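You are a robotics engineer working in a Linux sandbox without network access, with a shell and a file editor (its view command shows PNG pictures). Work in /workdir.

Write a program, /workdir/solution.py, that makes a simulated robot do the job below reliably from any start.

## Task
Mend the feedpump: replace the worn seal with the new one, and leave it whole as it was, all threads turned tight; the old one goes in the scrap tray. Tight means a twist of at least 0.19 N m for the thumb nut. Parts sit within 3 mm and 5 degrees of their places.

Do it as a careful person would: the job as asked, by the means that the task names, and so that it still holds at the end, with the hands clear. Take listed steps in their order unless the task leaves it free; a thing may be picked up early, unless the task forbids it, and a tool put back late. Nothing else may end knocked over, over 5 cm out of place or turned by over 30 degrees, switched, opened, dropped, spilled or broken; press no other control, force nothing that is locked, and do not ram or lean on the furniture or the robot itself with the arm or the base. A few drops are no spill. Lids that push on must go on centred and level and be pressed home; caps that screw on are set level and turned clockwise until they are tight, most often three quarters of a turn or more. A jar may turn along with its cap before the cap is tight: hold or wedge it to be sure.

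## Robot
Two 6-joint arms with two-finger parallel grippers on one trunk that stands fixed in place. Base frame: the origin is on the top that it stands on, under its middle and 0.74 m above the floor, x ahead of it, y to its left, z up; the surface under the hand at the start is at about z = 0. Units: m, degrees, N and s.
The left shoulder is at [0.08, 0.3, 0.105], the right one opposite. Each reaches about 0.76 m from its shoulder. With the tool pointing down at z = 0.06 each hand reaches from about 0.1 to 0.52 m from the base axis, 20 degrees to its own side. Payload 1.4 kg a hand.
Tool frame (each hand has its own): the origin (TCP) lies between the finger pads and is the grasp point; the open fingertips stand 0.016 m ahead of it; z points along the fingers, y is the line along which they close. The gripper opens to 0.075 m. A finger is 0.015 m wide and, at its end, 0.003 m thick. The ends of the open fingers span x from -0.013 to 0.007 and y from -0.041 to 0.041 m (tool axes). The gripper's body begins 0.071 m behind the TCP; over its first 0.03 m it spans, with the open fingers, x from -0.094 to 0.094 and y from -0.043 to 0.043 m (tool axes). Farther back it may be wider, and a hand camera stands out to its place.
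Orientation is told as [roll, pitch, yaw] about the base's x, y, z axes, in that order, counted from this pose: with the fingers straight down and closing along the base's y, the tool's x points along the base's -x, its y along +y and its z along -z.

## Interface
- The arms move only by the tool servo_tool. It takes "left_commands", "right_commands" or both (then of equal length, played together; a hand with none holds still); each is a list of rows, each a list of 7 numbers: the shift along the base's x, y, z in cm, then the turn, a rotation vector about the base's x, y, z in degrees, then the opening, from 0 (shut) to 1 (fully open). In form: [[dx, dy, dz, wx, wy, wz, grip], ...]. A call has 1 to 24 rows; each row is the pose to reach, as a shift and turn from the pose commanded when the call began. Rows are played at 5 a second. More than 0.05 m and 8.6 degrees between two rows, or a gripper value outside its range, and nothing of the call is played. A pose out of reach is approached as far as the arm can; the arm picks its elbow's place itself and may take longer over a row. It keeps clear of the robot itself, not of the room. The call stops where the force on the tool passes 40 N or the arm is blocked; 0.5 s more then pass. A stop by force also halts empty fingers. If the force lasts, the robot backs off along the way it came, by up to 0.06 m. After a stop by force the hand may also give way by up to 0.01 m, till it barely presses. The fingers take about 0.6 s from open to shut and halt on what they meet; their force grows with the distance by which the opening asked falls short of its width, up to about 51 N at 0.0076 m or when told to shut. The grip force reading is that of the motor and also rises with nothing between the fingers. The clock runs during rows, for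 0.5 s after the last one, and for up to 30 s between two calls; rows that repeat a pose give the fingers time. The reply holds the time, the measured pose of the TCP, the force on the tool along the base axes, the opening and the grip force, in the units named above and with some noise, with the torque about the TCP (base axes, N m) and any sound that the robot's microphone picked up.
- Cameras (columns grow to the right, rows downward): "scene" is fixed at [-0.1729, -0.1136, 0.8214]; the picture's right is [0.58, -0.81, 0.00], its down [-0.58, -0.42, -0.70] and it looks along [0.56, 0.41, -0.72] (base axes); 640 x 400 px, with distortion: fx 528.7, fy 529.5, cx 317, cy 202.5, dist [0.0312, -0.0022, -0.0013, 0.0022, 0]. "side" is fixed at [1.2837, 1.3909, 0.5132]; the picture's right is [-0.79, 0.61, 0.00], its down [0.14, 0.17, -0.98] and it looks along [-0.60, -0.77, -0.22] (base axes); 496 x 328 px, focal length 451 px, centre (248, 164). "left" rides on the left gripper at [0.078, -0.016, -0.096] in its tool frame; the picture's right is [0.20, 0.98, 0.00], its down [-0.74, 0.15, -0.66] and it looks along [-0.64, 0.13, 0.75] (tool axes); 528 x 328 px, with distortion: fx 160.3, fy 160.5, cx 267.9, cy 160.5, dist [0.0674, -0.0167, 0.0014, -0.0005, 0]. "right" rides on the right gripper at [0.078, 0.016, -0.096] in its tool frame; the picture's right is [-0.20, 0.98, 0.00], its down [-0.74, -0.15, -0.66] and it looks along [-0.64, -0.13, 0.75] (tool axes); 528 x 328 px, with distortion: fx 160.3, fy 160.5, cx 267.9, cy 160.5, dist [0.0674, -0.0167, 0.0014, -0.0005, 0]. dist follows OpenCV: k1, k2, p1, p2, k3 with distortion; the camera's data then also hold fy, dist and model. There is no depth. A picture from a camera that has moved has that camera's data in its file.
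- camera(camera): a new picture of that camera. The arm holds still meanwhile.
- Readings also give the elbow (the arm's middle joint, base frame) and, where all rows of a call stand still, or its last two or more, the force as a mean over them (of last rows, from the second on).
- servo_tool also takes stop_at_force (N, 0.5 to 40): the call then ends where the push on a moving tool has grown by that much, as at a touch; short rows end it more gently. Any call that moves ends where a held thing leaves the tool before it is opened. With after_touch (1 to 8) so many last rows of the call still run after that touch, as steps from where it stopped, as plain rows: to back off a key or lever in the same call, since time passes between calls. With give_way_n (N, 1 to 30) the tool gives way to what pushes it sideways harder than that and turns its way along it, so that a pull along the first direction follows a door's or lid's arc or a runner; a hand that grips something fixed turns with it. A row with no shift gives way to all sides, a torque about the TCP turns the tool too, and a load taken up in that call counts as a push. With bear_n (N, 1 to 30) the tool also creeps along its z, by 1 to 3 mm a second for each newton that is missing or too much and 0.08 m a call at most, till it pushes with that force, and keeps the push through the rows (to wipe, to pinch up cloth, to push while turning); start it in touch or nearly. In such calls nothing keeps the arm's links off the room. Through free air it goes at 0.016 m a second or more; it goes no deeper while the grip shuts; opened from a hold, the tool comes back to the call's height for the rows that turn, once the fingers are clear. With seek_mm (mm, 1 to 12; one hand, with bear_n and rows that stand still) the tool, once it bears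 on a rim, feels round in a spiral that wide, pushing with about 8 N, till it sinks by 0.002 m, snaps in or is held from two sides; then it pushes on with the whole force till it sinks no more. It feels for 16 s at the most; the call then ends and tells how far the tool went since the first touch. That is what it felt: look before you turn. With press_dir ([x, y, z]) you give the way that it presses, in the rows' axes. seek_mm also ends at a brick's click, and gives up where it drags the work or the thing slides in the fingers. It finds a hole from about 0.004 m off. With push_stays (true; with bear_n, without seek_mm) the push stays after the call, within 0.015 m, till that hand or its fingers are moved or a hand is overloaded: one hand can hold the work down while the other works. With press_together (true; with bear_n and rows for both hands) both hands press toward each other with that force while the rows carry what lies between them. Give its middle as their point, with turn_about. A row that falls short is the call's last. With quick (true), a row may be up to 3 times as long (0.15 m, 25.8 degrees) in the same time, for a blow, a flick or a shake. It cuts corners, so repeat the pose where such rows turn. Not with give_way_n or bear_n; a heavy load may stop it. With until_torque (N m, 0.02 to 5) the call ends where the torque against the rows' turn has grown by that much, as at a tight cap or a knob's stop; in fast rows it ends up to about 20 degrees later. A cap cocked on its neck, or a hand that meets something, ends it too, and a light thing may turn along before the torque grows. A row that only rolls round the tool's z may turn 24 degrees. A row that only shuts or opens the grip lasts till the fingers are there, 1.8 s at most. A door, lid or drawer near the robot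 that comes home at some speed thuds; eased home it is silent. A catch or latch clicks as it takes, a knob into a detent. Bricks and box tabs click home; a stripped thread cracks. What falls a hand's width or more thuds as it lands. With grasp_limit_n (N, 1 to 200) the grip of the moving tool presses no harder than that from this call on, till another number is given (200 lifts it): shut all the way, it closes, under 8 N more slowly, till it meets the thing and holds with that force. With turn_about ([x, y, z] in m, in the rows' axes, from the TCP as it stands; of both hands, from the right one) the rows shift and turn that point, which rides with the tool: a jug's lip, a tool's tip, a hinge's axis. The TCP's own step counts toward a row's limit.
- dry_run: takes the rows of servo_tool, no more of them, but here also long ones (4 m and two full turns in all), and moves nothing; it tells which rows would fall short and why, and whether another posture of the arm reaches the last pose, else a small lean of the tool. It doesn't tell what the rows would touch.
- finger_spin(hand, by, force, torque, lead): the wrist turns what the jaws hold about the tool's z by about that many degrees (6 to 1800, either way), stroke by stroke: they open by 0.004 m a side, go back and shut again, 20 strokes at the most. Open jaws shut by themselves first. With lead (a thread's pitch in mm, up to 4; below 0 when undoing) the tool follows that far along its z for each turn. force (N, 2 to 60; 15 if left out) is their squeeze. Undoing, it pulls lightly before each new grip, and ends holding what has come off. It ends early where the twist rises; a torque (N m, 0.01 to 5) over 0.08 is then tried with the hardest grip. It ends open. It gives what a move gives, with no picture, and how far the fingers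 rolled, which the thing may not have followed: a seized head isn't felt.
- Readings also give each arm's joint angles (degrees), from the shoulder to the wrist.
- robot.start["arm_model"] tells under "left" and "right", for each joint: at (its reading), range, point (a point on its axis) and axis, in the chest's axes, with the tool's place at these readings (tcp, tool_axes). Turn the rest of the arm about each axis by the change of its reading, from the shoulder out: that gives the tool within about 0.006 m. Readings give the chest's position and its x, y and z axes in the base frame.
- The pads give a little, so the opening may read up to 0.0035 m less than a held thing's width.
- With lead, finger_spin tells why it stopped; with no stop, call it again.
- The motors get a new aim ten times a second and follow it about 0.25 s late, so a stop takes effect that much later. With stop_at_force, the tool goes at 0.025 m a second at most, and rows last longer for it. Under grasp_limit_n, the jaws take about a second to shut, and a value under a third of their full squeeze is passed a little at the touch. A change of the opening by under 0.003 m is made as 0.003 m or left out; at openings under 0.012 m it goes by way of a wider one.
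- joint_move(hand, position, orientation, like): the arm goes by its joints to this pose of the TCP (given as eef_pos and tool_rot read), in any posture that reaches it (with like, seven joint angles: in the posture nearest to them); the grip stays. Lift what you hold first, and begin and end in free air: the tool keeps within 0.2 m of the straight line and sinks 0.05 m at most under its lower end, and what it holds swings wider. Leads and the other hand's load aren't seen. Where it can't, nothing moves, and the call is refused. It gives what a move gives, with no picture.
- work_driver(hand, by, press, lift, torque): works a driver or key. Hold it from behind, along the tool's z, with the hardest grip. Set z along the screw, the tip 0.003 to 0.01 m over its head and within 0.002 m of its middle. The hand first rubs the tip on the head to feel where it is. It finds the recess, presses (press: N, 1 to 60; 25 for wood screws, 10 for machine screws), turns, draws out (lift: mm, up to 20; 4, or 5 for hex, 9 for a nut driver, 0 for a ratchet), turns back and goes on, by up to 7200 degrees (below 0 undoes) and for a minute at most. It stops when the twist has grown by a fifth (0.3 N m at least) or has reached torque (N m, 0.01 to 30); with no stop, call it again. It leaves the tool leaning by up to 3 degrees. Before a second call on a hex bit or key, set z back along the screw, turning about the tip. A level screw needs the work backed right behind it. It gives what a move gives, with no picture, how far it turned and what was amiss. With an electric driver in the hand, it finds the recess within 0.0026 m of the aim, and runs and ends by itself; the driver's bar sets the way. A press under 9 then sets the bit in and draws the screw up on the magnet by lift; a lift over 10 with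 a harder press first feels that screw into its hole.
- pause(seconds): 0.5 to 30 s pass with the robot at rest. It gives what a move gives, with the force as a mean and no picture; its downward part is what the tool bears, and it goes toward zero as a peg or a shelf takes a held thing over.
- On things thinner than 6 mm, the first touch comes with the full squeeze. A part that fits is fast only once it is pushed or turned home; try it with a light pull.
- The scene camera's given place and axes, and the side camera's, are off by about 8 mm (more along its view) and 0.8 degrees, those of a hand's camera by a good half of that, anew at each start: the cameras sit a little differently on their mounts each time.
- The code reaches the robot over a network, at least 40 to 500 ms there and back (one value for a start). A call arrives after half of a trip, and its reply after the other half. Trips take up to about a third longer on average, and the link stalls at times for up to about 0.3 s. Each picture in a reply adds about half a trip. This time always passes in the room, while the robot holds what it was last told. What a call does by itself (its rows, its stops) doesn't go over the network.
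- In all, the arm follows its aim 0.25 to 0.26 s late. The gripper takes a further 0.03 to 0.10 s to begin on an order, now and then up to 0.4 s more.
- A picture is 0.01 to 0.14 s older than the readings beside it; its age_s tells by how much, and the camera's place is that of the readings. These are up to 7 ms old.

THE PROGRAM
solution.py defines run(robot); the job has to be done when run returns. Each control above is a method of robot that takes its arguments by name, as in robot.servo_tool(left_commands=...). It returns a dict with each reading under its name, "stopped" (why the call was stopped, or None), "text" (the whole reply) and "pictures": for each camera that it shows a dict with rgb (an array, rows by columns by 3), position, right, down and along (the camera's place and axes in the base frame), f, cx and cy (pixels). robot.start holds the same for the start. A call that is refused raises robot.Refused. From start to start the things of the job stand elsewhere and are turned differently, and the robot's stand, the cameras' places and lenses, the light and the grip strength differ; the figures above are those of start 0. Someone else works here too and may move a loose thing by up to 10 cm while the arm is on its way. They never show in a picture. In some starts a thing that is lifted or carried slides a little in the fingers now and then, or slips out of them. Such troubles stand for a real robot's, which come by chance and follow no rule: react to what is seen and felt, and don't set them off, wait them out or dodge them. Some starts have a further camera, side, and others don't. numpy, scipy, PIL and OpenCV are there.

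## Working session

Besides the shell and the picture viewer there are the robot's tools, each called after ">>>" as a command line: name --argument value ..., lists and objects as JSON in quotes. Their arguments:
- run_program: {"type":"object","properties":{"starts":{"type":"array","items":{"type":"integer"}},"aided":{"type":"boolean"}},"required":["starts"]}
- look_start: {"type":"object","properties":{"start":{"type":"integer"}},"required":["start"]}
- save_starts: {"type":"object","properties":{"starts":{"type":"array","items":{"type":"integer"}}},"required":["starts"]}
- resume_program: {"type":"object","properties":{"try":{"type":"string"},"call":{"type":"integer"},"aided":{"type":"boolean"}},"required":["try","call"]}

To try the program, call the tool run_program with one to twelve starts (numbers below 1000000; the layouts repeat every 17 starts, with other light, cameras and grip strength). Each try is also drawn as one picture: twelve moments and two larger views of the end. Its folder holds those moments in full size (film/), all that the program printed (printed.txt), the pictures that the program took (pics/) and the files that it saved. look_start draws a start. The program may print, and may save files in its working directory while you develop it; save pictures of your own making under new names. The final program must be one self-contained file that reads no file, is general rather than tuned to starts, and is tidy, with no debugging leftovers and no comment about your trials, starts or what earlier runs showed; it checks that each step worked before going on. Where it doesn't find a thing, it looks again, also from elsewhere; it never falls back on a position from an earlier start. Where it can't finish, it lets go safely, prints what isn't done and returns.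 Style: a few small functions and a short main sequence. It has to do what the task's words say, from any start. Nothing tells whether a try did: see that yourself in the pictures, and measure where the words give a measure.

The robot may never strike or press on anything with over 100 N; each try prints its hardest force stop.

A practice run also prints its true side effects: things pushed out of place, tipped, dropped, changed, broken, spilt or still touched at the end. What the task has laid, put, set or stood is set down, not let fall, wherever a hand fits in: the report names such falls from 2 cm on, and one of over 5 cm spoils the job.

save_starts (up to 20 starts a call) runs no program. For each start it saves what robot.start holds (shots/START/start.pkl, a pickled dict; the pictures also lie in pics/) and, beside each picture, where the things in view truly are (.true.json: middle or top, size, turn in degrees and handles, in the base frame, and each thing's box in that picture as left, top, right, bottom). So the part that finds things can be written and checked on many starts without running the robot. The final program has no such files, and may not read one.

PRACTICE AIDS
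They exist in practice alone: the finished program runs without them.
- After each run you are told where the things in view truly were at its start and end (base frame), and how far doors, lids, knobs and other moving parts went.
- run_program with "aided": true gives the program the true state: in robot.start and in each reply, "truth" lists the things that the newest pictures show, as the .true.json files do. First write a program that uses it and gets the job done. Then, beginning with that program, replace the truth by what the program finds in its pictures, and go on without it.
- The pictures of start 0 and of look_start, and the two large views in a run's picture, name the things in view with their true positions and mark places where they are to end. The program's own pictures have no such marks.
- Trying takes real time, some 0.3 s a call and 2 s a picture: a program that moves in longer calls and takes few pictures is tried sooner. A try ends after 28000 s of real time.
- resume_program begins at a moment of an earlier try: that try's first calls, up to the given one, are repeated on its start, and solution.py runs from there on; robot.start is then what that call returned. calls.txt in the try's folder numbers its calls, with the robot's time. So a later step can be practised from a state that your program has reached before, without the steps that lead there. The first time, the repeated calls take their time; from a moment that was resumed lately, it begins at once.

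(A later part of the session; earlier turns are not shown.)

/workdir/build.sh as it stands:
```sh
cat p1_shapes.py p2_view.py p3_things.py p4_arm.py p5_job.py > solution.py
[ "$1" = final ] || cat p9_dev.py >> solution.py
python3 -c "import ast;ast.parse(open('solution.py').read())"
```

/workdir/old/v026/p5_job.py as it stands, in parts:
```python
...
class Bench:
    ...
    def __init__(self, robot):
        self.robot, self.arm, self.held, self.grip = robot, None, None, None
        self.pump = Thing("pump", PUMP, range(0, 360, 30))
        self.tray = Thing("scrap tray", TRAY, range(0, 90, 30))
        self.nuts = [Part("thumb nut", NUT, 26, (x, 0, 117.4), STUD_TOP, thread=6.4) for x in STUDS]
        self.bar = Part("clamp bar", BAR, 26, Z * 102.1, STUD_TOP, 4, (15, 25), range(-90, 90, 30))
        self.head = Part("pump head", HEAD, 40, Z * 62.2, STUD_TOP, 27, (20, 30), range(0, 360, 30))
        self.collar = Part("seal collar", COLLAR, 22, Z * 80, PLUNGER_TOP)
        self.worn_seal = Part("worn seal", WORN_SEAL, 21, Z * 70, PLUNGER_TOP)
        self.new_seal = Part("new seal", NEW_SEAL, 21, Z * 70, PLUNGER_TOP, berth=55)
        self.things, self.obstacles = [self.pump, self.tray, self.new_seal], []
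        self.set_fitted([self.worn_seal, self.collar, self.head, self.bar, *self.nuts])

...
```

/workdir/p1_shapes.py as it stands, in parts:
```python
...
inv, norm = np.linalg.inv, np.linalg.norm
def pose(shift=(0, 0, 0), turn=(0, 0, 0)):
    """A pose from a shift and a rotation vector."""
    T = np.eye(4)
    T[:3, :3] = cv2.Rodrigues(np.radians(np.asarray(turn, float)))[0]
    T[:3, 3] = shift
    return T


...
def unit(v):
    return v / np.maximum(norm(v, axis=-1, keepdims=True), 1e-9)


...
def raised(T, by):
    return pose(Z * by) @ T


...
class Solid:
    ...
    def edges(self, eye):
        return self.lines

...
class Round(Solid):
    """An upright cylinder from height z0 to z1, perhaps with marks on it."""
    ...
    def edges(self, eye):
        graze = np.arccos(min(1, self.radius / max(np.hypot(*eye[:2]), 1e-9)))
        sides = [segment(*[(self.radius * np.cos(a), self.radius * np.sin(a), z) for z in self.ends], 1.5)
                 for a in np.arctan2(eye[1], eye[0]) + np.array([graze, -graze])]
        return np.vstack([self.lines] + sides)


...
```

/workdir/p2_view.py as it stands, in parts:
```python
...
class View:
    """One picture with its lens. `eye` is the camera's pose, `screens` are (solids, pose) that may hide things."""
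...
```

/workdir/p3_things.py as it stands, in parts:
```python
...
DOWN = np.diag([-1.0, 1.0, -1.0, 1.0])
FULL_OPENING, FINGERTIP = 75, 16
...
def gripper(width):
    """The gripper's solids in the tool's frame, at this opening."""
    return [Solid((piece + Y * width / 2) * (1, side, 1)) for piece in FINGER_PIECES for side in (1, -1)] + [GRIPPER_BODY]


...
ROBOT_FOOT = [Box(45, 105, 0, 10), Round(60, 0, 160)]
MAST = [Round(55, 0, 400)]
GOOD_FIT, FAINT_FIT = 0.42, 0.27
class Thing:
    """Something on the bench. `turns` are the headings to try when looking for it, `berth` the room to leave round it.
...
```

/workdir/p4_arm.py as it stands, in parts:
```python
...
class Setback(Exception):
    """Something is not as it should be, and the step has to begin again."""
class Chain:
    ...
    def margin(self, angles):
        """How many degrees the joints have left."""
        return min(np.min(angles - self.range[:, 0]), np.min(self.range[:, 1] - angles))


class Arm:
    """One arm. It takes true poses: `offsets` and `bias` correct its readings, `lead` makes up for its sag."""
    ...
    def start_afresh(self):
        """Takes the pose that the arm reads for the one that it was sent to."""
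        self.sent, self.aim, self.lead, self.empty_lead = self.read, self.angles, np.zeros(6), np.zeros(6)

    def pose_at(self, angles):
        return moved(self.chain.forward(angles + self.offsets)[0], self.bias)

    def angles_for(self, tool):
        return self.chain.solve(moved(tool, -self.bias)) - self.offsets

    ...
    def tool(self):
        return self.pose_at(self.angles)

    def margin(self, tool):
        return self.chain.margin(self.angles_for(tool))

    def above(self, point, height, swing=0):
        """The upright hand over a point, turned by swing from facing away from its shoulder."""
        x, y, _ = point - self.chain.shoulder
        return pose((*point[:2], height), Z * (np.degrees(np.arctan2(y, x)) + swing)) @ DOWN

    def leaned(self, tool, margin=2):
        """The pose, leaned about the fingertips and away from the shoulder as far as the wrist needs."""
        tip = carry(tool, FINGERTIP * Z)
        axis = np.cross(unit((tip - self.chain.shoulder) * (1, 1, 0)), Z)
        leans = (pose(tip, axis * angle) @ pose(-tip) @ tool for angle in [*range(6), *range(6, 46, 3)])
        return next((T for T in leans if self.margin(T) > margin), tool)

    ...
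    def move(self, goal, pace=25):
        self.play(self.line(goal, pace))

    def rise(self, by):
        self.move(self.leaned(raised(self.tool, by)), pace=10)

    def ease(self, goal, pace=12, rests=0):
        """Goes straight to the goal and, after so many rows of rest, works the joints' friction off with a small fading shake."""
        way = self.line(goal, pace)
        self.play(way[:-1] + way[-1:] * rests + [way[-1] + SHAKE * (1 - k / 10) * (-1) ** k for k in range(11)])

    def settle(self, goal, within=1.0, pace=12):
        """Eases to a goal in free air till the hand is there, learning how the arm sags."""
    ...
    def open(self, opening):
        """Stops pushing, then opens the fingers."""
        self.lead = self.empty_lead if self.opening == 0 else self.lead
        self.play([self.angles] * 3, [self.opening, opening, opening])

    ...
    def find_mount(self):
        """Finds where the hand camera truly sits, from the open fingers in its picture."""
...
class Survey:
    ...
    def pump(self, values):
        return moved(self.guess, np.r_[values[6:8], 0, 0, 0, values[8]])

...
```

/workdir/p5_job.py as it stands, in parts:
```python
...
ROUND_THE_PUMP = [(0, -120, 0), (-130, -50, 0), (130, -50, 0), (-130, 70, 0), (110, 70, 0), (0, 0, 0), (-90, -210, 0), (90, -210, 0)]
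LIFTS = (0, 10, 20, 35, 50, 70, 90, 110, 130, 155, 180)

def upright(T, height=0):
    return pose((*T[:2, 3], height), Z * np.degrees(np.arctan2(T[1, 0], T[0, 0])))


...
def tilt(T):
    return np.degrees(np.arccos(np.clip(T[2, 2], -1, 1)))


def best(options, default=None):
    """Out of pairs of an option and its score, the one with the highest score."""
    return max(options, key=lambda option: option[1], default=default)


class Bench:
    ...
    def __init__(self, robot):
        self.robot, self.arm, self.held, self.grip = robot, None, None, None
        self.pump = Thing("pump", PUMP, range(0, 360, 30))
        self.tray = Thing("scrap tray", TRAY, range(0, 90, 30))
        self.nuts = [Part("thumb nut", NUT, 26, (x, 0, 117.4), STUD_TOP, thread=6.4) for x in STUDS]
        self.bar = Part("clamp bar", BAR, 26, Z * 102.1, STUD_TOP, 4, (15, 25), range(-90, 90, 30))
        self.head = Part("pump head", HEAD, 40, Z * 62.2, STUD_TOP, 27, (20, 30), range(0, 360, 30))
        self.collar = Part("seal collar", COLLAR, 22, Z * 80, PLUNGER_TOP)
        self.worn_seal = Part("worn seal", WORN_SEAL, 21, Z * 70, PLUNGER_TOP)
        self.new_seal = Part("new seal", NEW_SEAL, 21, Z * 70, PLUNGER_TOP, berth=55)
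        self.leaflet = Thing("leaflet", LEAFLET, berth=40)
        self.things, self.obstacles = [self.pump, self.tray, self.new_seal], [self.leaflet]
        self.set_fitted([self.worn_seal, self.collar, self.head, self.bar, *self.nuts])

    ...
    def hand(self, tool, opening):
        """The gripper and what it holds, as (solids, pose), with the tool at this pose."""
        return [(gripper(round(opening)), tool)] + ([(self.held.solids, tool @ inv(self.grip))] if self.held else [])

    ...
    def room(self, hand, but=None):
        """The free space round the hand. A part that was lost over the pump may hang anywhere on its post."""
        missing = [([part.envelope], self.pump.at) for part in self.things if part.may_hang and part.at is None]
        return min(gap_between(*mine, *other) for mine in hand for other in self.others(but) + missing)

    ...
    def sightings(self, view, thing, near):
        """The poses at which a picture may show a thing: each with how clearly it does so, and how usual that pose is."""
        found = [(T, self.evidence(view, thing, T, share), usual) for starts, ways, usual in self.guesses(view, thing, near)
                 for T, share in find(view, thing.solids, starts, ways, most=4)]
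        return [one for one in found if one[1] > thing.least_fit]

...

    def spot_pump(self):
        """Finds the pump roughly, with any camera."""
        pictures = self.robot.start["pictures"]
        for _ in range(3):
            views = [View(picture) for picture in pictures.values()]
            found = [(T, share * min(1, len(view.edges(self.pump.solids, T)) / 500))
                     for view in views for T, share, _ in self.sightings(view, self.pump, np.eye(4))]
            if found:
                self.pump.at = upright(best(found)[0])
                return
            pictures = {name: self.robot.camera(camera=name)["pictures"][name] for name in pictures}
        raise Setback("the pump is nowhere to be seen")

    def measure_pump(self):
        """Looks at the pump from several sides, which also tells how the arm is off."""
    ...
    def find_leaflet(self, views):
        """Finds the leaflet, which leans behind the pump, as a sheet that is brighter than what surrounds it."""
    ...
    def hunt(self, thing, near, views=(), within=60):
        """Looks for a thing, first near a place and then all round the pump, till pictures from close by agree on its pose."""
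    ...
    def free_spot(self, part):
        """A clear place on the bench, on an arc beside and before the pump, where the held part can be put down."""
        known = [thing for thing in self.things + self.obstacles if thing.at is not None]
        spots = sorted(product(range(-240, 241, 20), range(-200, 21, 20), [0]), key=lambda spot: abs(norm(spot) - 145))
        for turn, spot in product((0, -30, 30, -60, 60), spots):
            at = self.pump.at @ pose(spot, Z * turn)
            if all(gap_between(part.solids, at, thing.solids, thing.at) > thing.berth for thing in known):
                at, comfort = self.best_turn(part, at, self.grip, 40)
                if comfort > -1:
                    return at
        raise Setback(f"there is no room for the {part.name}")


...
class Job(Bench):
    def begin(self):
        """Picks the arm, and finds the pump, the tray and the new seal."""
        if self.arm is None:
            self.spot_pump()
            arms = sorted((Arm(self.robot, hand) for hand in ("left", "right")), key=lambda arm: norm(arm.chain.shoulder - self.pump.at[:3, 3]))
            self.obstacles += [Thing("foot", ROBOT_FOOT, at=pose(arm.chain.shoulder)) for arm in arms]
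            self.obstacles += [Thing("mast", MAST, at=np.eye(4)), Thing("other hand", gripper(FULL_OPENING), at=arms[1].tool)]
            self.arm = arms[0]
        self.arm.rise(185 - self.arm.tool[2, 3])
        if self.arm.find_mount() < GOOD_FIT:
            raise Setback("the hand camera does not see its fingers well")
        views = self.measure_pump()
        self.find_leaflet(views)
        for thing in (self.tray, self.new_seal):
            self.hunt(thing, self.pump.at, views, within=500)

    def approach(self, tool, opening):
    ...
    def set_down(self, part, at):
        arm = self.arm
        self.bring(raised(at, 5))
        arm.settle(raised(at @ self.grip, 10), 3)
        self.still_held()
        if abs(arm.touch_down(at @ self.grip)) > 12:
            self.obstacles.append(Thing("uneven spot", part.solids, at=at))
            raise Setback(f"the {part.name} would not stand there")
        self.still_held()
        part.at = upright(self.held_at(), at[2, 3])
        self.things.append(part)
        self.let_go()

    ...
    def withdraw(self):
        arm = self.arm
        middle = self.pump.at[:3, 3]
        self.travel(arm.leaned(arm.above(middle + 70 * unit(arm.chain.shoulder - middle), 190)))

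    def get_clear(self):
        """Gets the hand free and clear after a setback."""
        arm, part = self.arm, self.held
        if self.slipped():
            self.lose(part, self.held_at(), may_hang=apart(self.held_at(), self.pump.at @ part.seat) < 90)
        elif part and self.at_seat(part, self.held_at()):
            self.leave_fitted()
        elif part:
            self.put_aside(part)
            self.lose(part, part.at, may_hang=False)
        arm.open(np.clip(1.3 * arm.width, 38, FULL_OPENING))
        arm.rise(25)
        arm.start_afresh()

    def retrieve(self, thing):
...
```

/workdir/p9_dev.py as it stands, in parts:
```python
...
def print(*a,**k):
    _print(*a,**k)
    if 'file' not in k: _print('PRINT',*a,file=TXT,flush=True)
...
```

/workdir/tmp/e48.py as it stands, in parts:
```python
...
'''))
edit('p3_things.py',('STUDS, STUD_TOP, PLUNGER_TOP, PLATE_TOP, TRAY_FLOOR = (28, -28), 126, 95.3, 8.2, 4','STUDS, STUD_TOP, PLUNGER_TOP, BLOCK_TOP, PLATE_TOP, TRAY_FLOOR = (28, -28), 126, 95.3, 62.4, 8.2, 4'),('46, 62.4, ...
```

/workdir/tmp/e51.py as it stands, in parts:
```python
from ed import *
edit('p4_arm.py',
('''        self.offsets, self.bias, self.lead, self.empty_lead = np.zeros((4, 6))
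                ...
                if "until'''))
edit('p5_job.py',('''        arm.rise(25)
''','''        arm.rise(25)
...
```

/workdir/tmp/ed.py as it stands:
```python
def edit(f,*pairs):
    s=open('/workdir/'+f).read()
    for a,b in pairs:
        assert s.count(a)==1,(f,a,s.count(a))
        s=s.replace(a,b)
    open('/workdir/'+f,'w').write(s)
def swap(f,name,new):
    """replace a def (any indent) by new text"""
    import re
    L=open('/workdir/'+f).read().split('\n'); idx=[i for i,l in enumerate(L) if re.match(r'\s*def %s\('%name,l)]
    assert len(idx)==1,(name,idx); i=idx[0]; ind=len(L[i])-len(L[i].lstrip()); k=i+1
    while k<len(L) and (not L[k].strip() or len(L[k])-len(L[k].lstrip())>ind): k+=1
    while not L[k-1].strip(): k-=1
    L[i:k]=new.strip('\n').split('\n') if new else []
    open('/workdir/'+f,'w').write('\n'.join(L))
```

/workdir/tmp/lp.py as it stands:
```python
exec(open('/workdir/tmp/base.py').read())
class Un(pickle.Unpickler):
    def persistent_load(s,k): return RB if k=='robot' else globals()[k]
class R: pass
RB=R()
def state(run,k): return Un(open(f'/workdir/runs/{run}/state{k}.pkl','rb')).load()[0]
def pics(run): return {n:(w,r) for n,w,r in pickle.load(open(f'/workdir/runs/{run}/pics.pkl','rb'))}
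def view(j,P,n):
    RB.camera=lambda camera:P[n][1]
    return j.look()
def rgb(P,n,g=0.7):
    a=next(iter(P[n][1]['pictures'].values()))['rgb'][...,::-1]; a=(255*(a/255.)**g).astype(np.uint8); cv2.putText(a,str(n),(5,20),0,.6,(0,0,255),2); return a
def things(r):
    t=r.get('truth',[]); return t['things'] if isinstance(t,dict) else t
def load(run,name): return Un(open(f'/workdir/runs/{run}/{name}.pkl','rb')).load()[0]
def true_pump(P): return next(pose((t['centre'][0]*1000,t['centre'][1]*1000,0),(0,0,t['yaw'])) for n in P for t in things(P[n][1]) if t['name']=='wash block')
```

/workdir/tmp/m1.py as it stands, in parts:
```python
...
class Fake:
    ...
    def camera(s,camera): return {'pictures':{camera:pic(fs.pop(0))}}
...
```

View /workdir/tmp/o.png

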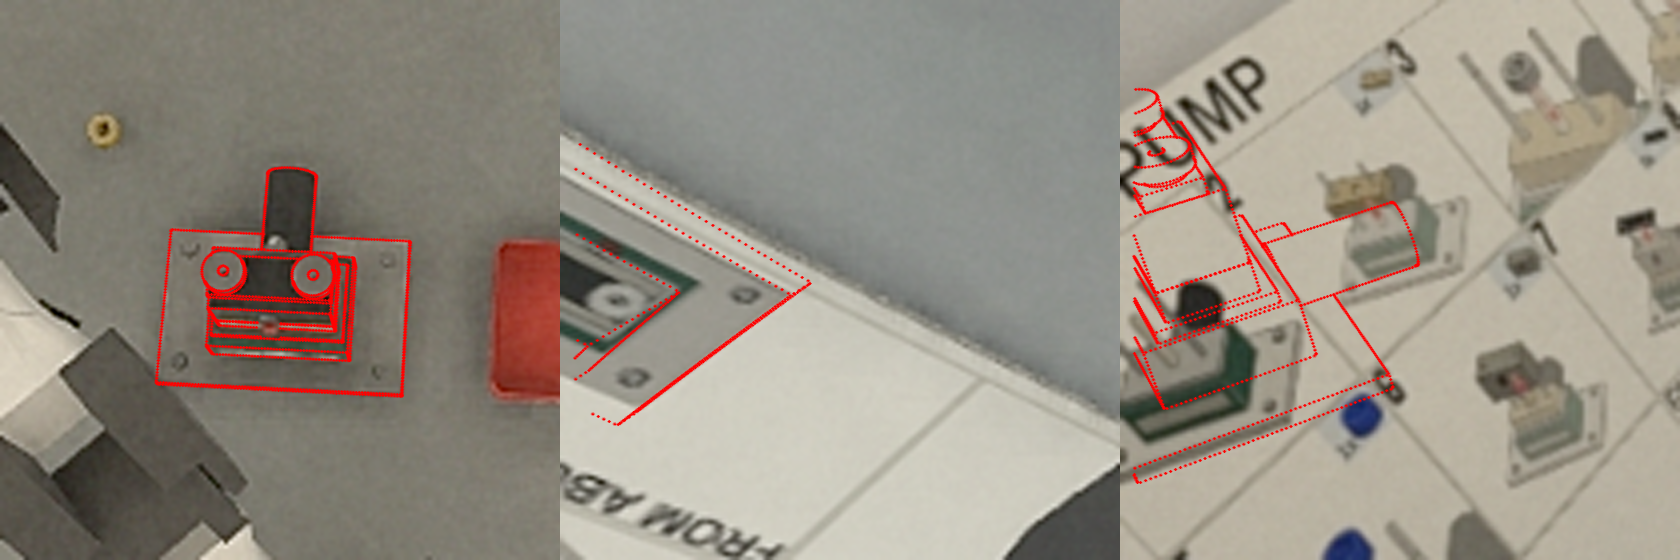

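```bash
cd /workdir/tmp; cat > e52.py <<'E'
from ed import *
edit('p3_things.py',('MAST = [Round(55, 0, 400)]','MAST = [Round(55, 0, 55), Round(35, 55, 400)]'))
edit('p4_arm.py',('''    def ease(self, goal''','''    def back_off(self):
        self.ease(self.leaned(raised(self.tool, 25)), pace=10)
        self.start_afresh()

    def ease(self, goal'''))
swap('p5_job.py','spot_pump','''
    def spot_pump(self):
        """Finds the pump roughly, with any camera. While none shows it, the hands draw back and turn, one at a time."""
        for swing, arm in product((0, 70, -70, 0), self.arms):
            views = [View(self.robot.camera(camera=name)["pictures"][name]) for name in self.robot.start["pictures"]]
            found = [(T, share * min(1, len(view.edges(self.pump.solids, T)) / 500))
                     for view in views for T, share, _ in self.sightings(view, self.pump, np.eye(4))]
            if found:
                self.pump.at = upright(best(found)[0])
                return
            arm.rise(CLEAR_HEIGHT - arm.tool[2, 3])
            arm.move(arm.leaned(arm.above(arm.chain.shoulder + 220 * X, CLEAR_HEIGHT, swing)))
        raise Setback("the pump is nowhere to be seen")
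''')
swap('p5_job.py','begin','''
    def begin(self):
        """Picks the arm, and finds the pump, the tray and the new seal."""
        self.spot_pump()
        self.arm, other = sorted(self.arms, key=lambda arm: norm(arm.chain.shoulder - self.pump.at[:3, 3]))
        self.obstacles = [self.leaflet, Thing("mast", MAST, at=np.eye(4)), Thing("other hand", gripper(FULL_OPENING), at=other.tool),
                          *(Thing("foot", ROBOT_FOOT, at=pose(arm.chain.shoulder)) for arm in self.arms)]
        self.arm.open(FULL_OPENING)
        self.arm.rise(CLEAR_HEIGHT - self.arm.tool[2, 3])
        if self.arm.find_mount() < GOOD_FIT:
            raise Setback("the hand camera does not see its fingers well")
        views = self.measure_pump()
        self.find_leaflet(views)
        for thing in (self.tray, self.new_seal):
            self.hunt(thing, self.pump.at, views, within=500)
''')
edit('p5_job.py',
('        self.arm.open(FULL_OPENING)\n',''),
('LIFTS = (0, 10','CLEAR_HEIGHT = 185\nLIFTS = (0, 10'),
('''        self.robot, self.arm, self.held, self.grip = robot, None, None, None
''','''        self.robot, self.arms = robot, [Arm(robot, hand) for hand in ("left", "right")]
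        self.arm = self.held = self.grip = None
'''),
('''[self.pump, self.tray, self.new_seal], [self.leaflet]''','''[self.pump, self.tray, self.new_seal], []'''),
('''        arm.rise(25)
        arm.start_afresh()
''','''        arm.back_off()
'''),
('''        arm.settle(raised(at @ self.grip, 10), 3)
''','''        arm.settle(arm.pose_at(arm.aim), 3)
'''),
('''                if comfort > -1:
''','''                if comfort > -1 and self.room(self.hand(raised(at @ self.grip, 130), FULL_OPENING)) > 20:
'''),
('unit(arm.chain.shoulder - middle), 190)))','unit(arm.chain.shoulder - middle), CLEAR_HEIGHT)))'),
)
E
python3 e52.py; cd ..; sed -i 's/if n in(.attempt.,.run.): break/if n in("attempt","run"): break/' p9_dev.py; grep -n "shoulder" p4_arm.py | head; cat > tmp/q4.py <<'E'
exec(open('lp.py').read())
j=state('031_start202',3)
for a in (j.arm,):
  for sw in (0,70,-70):
    T=a.leaned(a.above(a.chain.shoulder+220*X,185,sw)); print(a.angles_for(T),a.margin(T),tilt(T@DOWN))
E
cd tmp; python3 q4.py
```

```text
22:        self.shoulder = self.points[0] * (1, 1, 0)
87:        """The upright hand over a point, turned by swing from facing away from its shoulder."""
88:        x, y, _ = point - self.chain.shoulder
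92:        """The pose, leaned about the fingertips and away from the shoulder as far as the wrist needs."""
94:        axis = np.cross(unit((tip - self.chain.shoulder) * (1, 1, 0)), Z)
[-0.49 -2.09 91.75 85.9  89.    0.64] 2.1029043552364044 4.999999999999992
[ 10.3   -8.55  97.75  85.39  90.09 -58.61] 2.6095978422686983 6.000000000000026
[-11.43  -8.29  97.65  85.38  87.89  59.77] 2.6243182154577482 6.000000000000026
```

```bash
cd /workdir; sh build.sh
```

```text
(no output)
```

>>> run_program --starts '[201,202,108,212,213,214,215,216,217,218,219,220]'

```text
start 201: the program ran to its end; ended at 1262 s after 494 calls; force stops 0; side effects: none; picture: runs/032_start201/film.png
truly, at the start (base frame, m): wash block middle [0.286, 0.166, 0.054], turned -135.0 degrees; new seal middle [0.475, 0.177, 0.005], turned 85.0 degrees; pump head middle [0.286, 0.166, 0.082], turned -135.0 degrees; clamp bar middle [0.286, 0.166, 0.107], turned -135.0 degrees; thumb nut middle [0.306, 0.186, 0.117], turned -135.0 degrees; thumb nut middle [0.267, 0.146, 0.117], turned -135.0 degrees; pmp scrap top [0.145, 0.025, 0.004], turned -135.0 degrees; scrap tray middle [0.145, 0.025, 0.013], turned -135.0 degrees; leaflet middle [0.628, -0.026, 0.133], turned -134.0 degrees
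truly, at the end (base frame, m): wash block middle [0.286, 0.166, 0.054], turned -135.0 degrees; new seal middle [0.287, 0.166, 0.075], turned 22.0 degrees; pump head middle [0.287, 0.166, 0.082], turned -135.0 degrees; clamp bar middle [0.286, 0.166, 0.106], turned -135.0 degrees; thumb nut middle [0.306, 0.186, 0.117], turned 58.0 degrees; thumb nut middle [0.267, 0.146, 0.117], turned 111.0 degrees; worn seal middle [0.145, 0.02, 0.009], turned -120.0 degrees; pmp scrap top [0.145, 0.025, 0.004], turned -135.0 degrees; scrap tray middle [0.145, 0.025, 0.013], turned -135.0 degrees; leaflet middle [0.628, -0.026, 0.133], turned -134.0 degrees
The pump has its new seal and is whole again.

start 202: the program ran to its end; ended at 594 s after 171 calls; force stops 0; side effects: pmp head is still touched; picture: runs/032_start202/film.png
truly, at the start (base frame, m): wash block middle [0.235, -0.08, 0.054], turned -90.0 degrees; new seal middle [0.222, 0.154, 0.005], turned -41.0 degrees; pump head middle [0.235, -0.08, 0.082], turned -90.0 degrees; clamp bar middle [0.235, -0.08, 0.107], turned -90.0 degrees; thumb nut middle [0.235, -0.052, 0.117], turned -90.0 degrees; thumb nut middle [0.235, -0.108, 0.117], turned -90.0 degrees; pmp scrap top [0.235, -0.28, 0.004], turned -90.0 degrees; scrap tray middle [0.235, -0.28, 0.013], turned -90.0 degrees; leaflet middle [0.564, -0.105, 0.133], turned -80.0 degrees
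truly, at the end (base frame, m): wash block middle [0.235, -0.08, 0.054], turned -90.0 degrees; support ring middle [0.235, -0.08, 0.066], turned -90.0 degrees; new seal middle [0.222, 0.154, 0.005], turned -41.0 degrees; seal collar middle [0.235, -0.08, 0.085], turned -90.0 degrees; pump head middle [0.108, 0.144, 0.265], turned -90.0 degrees; clamp bar middle [0.131, 0.004, 0.005], turned -90.0 degrees; thumb nut middle [0.255, 0.059, 0.007], turned -171.0 degrees; thumb nut middle [0.195, 0.06, 0.007], turned 138.0 degrees; worn seal middle [0.235, -0.08, 0.075], turned -90.0 degrees; pmp scrap top [0.235, -0.28, 0.004], turned -90.0 degrees; leaflet middle [0.564, -0.105, 0.133], turned -80.0 degrees
take off the pump head: the pump head would not stand there
take off the pump head: the hand finds no clear way
take off the pump head: the hand finds no clear way
take off the pump head: the hand finds no clear way
take off the pump head: the hand finds no clear way
take off the pump head: the hand finds no clear way
let go: the hand finds no clear way
let go: the hand finds no clear way
let go: the hand finds no clear way
let go: the hand finds no clear way
let go: the hand finds no clear way
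let go: the hand finds no clear way
Not done: take off the pump head, take off the seal collar, scrap the worn seal, fit the new seal, fit the seal collar, fit the pump head, fit the clamp bar, screw on a thumb nut, screw on a thumb nut, tighten a thumb nut again, tighten a thumb nut again, take the hand away

start 108: the program ran to its end; ended at 1284 s after 466 calls; force stops 0; side effects: none; picture: runs/032_start108/film.png
truly, at the start (base frame, m): wash block middle [0.392, 0.272, 0.054], turned -135.0 degrees; new seal middle [0.29, 0.298, 0.005], turned 59.0 degrees; pump head middle [0.392, 0.272, 0.082], turned -135.0 degrees; clamp bar middle [0.392, 0.272, 0.107], turned -135.0 degrees; thumb nut middle [0.412, 0.292, 0.117], turned -135.0 degrees; thumb nut middle [0.373, 0.252, 0.117], turned -135.0 degrees; pmp scrap top [0.251, 0.131, 0.004], turned -135.0 degrees; scrap tray middle [0.251, 0.131, 0.013], turned -135.0 degrees; leaflet middle [0.71, 0.053, 0.133], turned -132.0 degrees
truly, at the end (base frame, m): wash block middle [0.392, 0.272, 0.054], turned -135.0 degrees; new seal middle [0.393, 0.272, 0.075], turned 19.0 degrees; pump head middle [0.393, 0.273, 0.082], turned -136.0 degrees; clamp bar middle [0.393, 0.273, 0.106], turned -135.0 degrees; thumb nut middle [0.412, 0.292, 0.117], turned 160.0 degrees; thumb nut middle [0.373, 0.252, 0.117], turned -150.0 degrees; worn seal middle [0.256, 0.131, 0.009], turned -135.0 degrees; pmp scrap top [0.251, 0.131, 0.004], turned -135.0 degrees; scrap tray middle [0.251, 0.131, 0.013], turned -135.0 degrees; leaflet middle [0.71, 0.053, 0.133], turned -132.0 degrees
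The pump has its new seal and is whole again.

start 212: the program ran to its end; ended at 1409 s after 458 calls; force stops 0; side effects: none; picture: runs/032_start212/film.png
truly, at the start (base frame, m): wash block middle [0.357, 0.308, 0.054], turned -135.0 degrees; new seal middle [0.314, 0.423, 0.005], turned -97.0 degrees; pump head middle [0.357, 0.308, 0.082], turned -135.0 degrees; clamp bar middle [0.357, 0.308, 0.107], turned -135.0 degrees; thumb nut middle [0.377, 0.327, 0.117], turned -135.0 degrees; thumb nut middle [0.337, 0.288, 0.117], turned -135.0 degrees; pmp scrap top [0.216, 0.166, 0.004], turned -135.0 degrees; scrap tray middle [0.216, 0.166, 0.013], turned -135.0 degrees; leaflet middle [0.504, 0.001, 0.133], turned -127.0 degrees
truly, at the end (base frame, m): wash block middle [0.357, 0.308, 0.054], turned -135.0 degrees; new seal middle [0.357, 0.307, 0.075], turned -156.0 degrees; pump head middle [0.357, 0.307, 0.082], turned -135.0 degrees; clamp bar middle [0.357, 0.307, 0.106], turned -135.0 degrees; thumb nut middle [0.377, 0.327, 0.117], turned 141.0 degrees; thumb nut middle [0.337, 0.288, 0.117], turned 160.0 degrees; worn seal middle [0.219, 0.166, 0.009], turned -134.0 degrees; pmp scrap top [0.216, 0.166, 0.004], turned -135.0 degrees; scrap tray middle [0.216, 0.166, 0.013], turned -135.0 degrees; leaflet middle [0.504, 0.001, 0.133], turned -127.0 degrees
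The pump has its new seal and is whole again.

start 213: the program ran to its end; ended at 1329 s after 509 calls; force stops 0; side effects: none; picture: runs/032_start213/film.png
truly, at the start (base frame, m): wash block middle [0.322, 0.202, 0.054], turned -135.0 degrees; new seal middle [0.485, 0.246, 0.005], turned -46.0 degrees; pump head middle [0.322, 0.202, 0.082], turned -135.0 degrees; clamp bar middle [0.322, 0.202, 0.107], turned -135.0 degrees; thumb nut middle [0.342, 0.221, 0.117], turned -135.0 degrees; thumb nut middle [0.302, 0.182, 0.117], turned -135.0 degrees; pmp scrap top [0.18, 0.06, 0.004], turned -135.0 degrees; scrap tray middle [0.18, 0.06, 0.013], turned -135.0 degrees; leaflet middle [0.552, -0.043, 0.133], turned -145.0 degrees
truly, at the end (base frame, m): wash block middle [0.322, 0.201, 0.054], turned -135.0 degrees; new seal middle [0.322, 0.202, 0.075], turned -74.0 degrees; pump head middle [0.322, 0.202, 0.082], turned -135.0 degrees; clamp bar middle [0.322, 0.202, 0.106], turned -136.0 degrees; thumb nut middle [0.342, 0.221, 0.117], turned 69.0 degrees; thumb nut middle [0.302, 0.182, 0.117], turned 123.0 degrees; worn seal middle [0.18, 0.055, 0.009], turned 135.0 degrees; pmp scrap top [0.18, 0.06, 0.004], turned -135.0 degrees; scrap tray middle [0.18, 0.06, 0.013], turned -135.0 degrees; leaflet middle [0.552, -0.043, 0.133], turned -145.0 degrees
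The pump has its new seal and is whole again.

start 214: the program ran to its end; ended at 1233 s after 471 calls; force stops 0; side effects: none; picture: runs/032_start214/film.png
truly, at the start (base frame, m): wash block middle [0.322, 0.343, 0.054], turned -135.0 degrees; new seal middle [0.251, 0.38, 0.005], turned -42.0 degrees; pump head middle [0.322, 0.343, 0.082], turned -135.0 degrees; clamp bar middle [0.322, 0.343, 0.106], turned -135.0 degrees; thumb nut middle [0.342, 0.363, 0.117], turned -135.0 degrees; thumb nut middle [0.302, 0.323, 0.117], turned -135.0 degrees; pmp scrap top [0.18, 0.202, 0.004], turned -135.0 degrees; leaflet middle [0.439, 0.111, 0.133], turned -116.0 degrees; scrap tray middle [0.18, 0.202, 0.013], turned -135.0 degrees
truly, at the end (base frame, m): wash block middle [0.322, 0.343, 0.054], turned -135.0 degrees; new seal middle [0.321, 0.343, 0.075], turned 51.0 degrees; pump head middle [0.322, 0.343, 0.082], turned -136.0 degrees; clamp bar middle [0.322, 0.343, 0.106], turned -135.0 degrees; thumb nut middle [0.342, 0.363, 0.117], turned 81.0 degrees; thumb nut middle [0.302, 0.323, 0.117], turned 80.0 degrees; worn seal middle [0.183, 0.199, 0.009], turned -135.0 degrees; pmp scrap top [0.18, 0.201, 0.004], turned -135.0 degrees; scrap tray middle [0.18, 0.201, 0.013], turned -135.0 degrees; leaflet middle [0.439, 0.111, 0.133], turned -116.0 degrees
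The pump has its new seal and is whole again.

start 215: the program ran to its end; ended at 1271 s after 483 calls; force stops 0; side effects: none; picture: runs/032_start215/film.png
truly, at the start (base frame, m): wash block middle [0.357, 0.237, 0.054], turned -135.0 degrees; new seal middle [0.506, 0.493, 0.005], turned -143.0 degrees; pump head middle [0.357, 0.237, 0.082], turned -135.0 degrees; clamp bar middle [0.357, 0.237, 0.107], turned -135.0 degrees; thumb nut middle [0.377, 0.257, 0.117], turned -135.0 degrees; thumb nut middle [0.337, 0.217, 0.117], turned -135.0 degrees; pmp scrap top [0.216, 0.095, 0.004], turned -135.0 degrees; scrap tray middle [0.216, 0.095, 0.013], turned -135.0 degrees; leaflet middle [0.504, -0.015, 0.133], turned -115.0 degrees
truly, at the end (base frame, m): wash block middle [0.357, 0.237, 0.054], turned -135.0 degrees; new seal middle [0.357, 0.237, 0.075], turned 163.0 degrees; pump head middle [0.357, 0.237, 0.082], turned -135.0 degrees; clamp bar middle [0.357, 0.237, 0.106], turned -135.0 degrees; thumb nut middle [0.377, 0.257, 0.117], turned 148.0 degrees; thumb nut middle [0.337, 0.217, 0.117], turned -174.0 degrees; worn seal middle [0.215, 0.093, 0.009], turned -135.0 degrees; pmp scrap top [0.216, 0.095, 0.004], turned -135.0 degrees; scrap tray middle [0.216, 0.095, 0.013], turned -135.0 degrees; leaflet middle [0.504, -0.015, 0.133], turned -115.0 degrees
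The pump has its new seal and is whole again.

start 216: the program ran to its end; ended at 1178 s after 468 calls; force stops 0; side effects: none; picture: runs/032_start216/film.png
truly, at the start (base frame, m): wash block middle [0.357, 0.237, 0.054], turned -135.0 degrees; new seal middle [0.338, 0.457, 0.005], turned 29.0 degrees; pump head middle [0.357, 0.237, 0.082], turned -135.0 degrees; clamp bar middle [0.357, 0.237, 0.107], turned -135.0 degrees; thumb nut middle [0.377, 0.257, 0.117], turned -135.0 degrees; thumb nut middle [0.337, 0.217, 0.117], turned -135.0 degrees; pmp scrap top [0.216, 0.095, 0.004], turned -135.0 degrees; scrap tray middle [0.216, 0.095, 0.013], turned -135.0 degrees; leaflet middle [0.69, 0.022, 0.133], turned -134.0 degrees
truly, at the end (base frame, m): wash block middle [0.357, 0.237, 0.054], turned -135.0 degrees; new seal middle [0.357, 0.237, 0.075], turned -36.0 degrees; pump head middle [0.357, 0.237, 0.082], turned -135.0 degrees; clamp bar middle [0.357, 0.236, 0.106], turned -135.0 degrees; thumb nut middle [0.377, 0.257, 0.117], turned 78.0 degrees; thumb nut middle [0.337, 0.217, 0.117], turned 109.0 degrees; worn seal middle [0.219, 0.093, 0.009], turned -138.0 degrees; pmp scrap top [0.216, 0.095, 0.004], turned -135.0 degrees; scrap tray middle [0.216, 0.095, 0.013], turned -135.0 degrees; leaflet middle [0.69, 0.022, 0.133], turned -134.0 degrees
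The pump has its new seal and is whole again.

start 217: the program ran to its end; ended at 1179 s after 449 calls; force stops 0; side effects: none; picture: runs/032_start217/film.png
truly, at the start (base frame, m): wash block middle [0.322, 0.202, 0.054], turned -135.0 degrees; new seal middle [0.395, 0.182, 0.005], turned -101.0 degrees; pump head middle [0.322, 0.202, 0.082], turned -135.0 degrees; clamp bar middle [0.322, 0.202, 0.107], turned -135.0 degrees; thumb nut middle [0.342, 0.221, 0.117], turned -135.0 degrees; thumb nut middle [0.302, 0.182, 0.117], turned -135.0 degrees; pmp scrap top [0.18, 0.06, 0.004], turned -135.0 degrees; scrap tray middle [0.18, 0.06, 0.013], turned -135.0 degrees; leaflet middle [0.587, -0.019, 0.133], turned -122.0 degrees
truly, at the end (base frame, m): wash block middle [0.322, 0.201, 0.054], turned -135.0 degrees; pump head middle [0.322, 0.202, 0.082], turned -136.0 degrees; clamp bar middle [0.322, 0.201, 0.106], turned -135.0 degrees; thumb nut middle [0.342, 0.221, 0.117], turned 68.0 degrees; thumb nut middle [0.302, 0.182, 0.117], turned 113.0 degrees; worn seal middle [0.182, 0.055, 0.009], turned 135.0 degrees; pmp scrap top [0.18, 0.06, 0.004], turned -135.0 degrees; scrap tray middle [0.18, 0.06, 0.013], turned -135.0 degrees; leaflet middle [0.587, -0.019, 0.133], turned -122.0 degrees
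The pump has its new seal and is whole again.

start 218: the program ran to its end; ended at 1205 s after 470 calls; force stops 0; side effects: none; picture: runs/032_start218/film.png
truly, at the start (base frame, m): wash block middle [0.286, 0.166, 0.054], turned -135.0 degrees; new seal middle [0.475, 0.177, 0.005], turned 85.0 degrees; pump head middle [0.286, 0.166, 0.082], turned -135.0 degrees; clamp bar middle [0.286, 0.166, 0.107], turned -135.0 degrees; thumb nut middle [0.306, 0.186, 0.117], turned -135.0 degrees; thumb nut middle [0.267, 0.146, 0.117], turned -135.0 degrees; pmp scrap top [0.145, 0.025, 0.004], turned -135.0 degrees; scrap tray middle [0.145, 0.025, 0.013], turned -135.0 degrees; leaflet middle [0.628, -0.026, 0.133], turned -134.0 degrees
truly, at the end (base frame, m): wash block middle [0.286, 0.166, 0.054], turned -135.0 degrees; new seal middle [0.286, 0.166, 0.075], turned 21.0 degrees; pump head middle [0.286, 0.167, 0.082], turned -135.0 degrees; clamp bar middle [0.286, 0.166, 0.106], turned -135.0 degrees; thumb nut middle [0.306, 0.186, 0.117], turned 58.0 degrees; thumb nut middle [0.267, 0.146, 0.117], turned 119.0 degrees; worn seal middle [0.144, 0.023, 0.009], turned -120.0 degrees; pmp scrap top [0.145, 0.025, 0.004], turned -135.0 degrees; scrap tray middle [0.145, 0.025, 0.013], turned -135.0 degrees; leaflet middle [0.628, -0.026, 0.133], turned -134.0 degrees
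The pump has its new seal and is whole again.

start 219: the program ran to its end; ended at 1430 s after 538 calls; force stops 0; side effects: none; picture: runs/032_start219/film.png
truly, at the start (base frame, m): wash block middle [0.235, -0.08, 0.054], turned -90.0 degrees; new seal middle [0.222, 0.154, 0.005], turned -41.0 degrees; pump head middle [0.235, -0.08, 0.082], turned -90.0 degrees; clamp bar middle [0.235, -0.08, 0.107], turned -90.0 degrees; thumb nut middle [0.235, -0.052, 0.117], turned -90.0 degrees; thumb nut middle [0.235, -0.108, 0.117], turned -90.0 degrees; pmp scrap top [0.235, -0.28, 0.004], turned -90.0 degrees; scrap tray middle [0.235, -0.28, 0.013], turned -90.0 degrees; leaflet middle [0.564, -0.105, 0.133], turned -80.0 degrees
truly, at the end (base frame, m): wash block middle [0.235, -0.08, 0.054], turned -90.0 degrees; new seal middle [0.235, -0.08, 0.075], turned 82.0 degrees; pump head middle [0.235, -0.08, 0.082], turned -90.0 degrees; clamp bar middle [0.235, -0.08, 0.106], turned -90.0 degrees; thumb nut middle [0.235, -0.052, 0.117], turned 144.0 degrees; thumb nut middle [0.235, -0.108, 0.117], turned 102.0 degrees; worn seal middle [0.239, -0.281, 0.009], turned -179.0 degrees; pmp scrap top [0.235, -0.28, 0.004], turned -90.0 degrees; scrap tray middle [0.235, -0.28, 0.013], turned -90.0 degrees; leaflet middle [0.564, -0.105, 0.133], turned -80.0 degrees
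fit the new seal: the fingers did not get down beside the new seal
fit the seal collar: something is in the hand's way
The pump has its new seal and is whole again.

start 220: the program ran to its end; ended at 1225 s after 473 calls; force stops 0; side effects: none; picture: runs/032_start220/film.png
truly, at the start (base frame, m): wash block middle [0.357, 0.237, 0.054], turned -135.0 degrees; new seal middle [0.434, 0.341, 0.005], turned -32.0 degrees; pump head middle [0.357, 0.237, 0.082], turned -135.0 degrees; clamp bar middle [0.357, 0.237, 0.107], turned -135.0 degrees; thumb nut middle [0.377, 0.257, 0.117], turned -135.0 degrees; thumb nut middle [0.337, 0.217, 0.117], turned -135.0 degrees; pmp scrap top [0.216, 0.095, 0.004], turned -135.0 degrees; leaflet middle [0.554, 0.082, 0.133], turned -144.0 degrees; scrap tray middle [0.216, 0.095, 0.013], turned -135.0 degrees
truly, at the end (base frame, m): wash block middle [0.357, 0.237, 0.054], turned -135.0 degrees; new seal middle [0.357, 0.237, 0.075], turned -81.0 degrees; pump head middle [0.357, 0.237, 0.082], turned -135.0 degrees; clamp bar middle [0.357, 0.237, 0.106], turned -135.0 degrees; thumb nut middle [0.377, 0.257, 0.117], turned 120.0 degrees; thumb nut middle [0.337, 0.217, 0.117], turned 146.0 degrees; worn seal middle [0.215, 0.091, 0.009], turned -135.0 degrees; pmp scrap top [0.216, 0.095, 0.004], turned -135.0 degrees; scrap tray middle [0.216, 0.095, 0.013], turned -135.0 degrees; leaflet middle [0.554, 0.082, 0.133], turned -144.0 degrees
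The pump has its new seal and is whole again.
```

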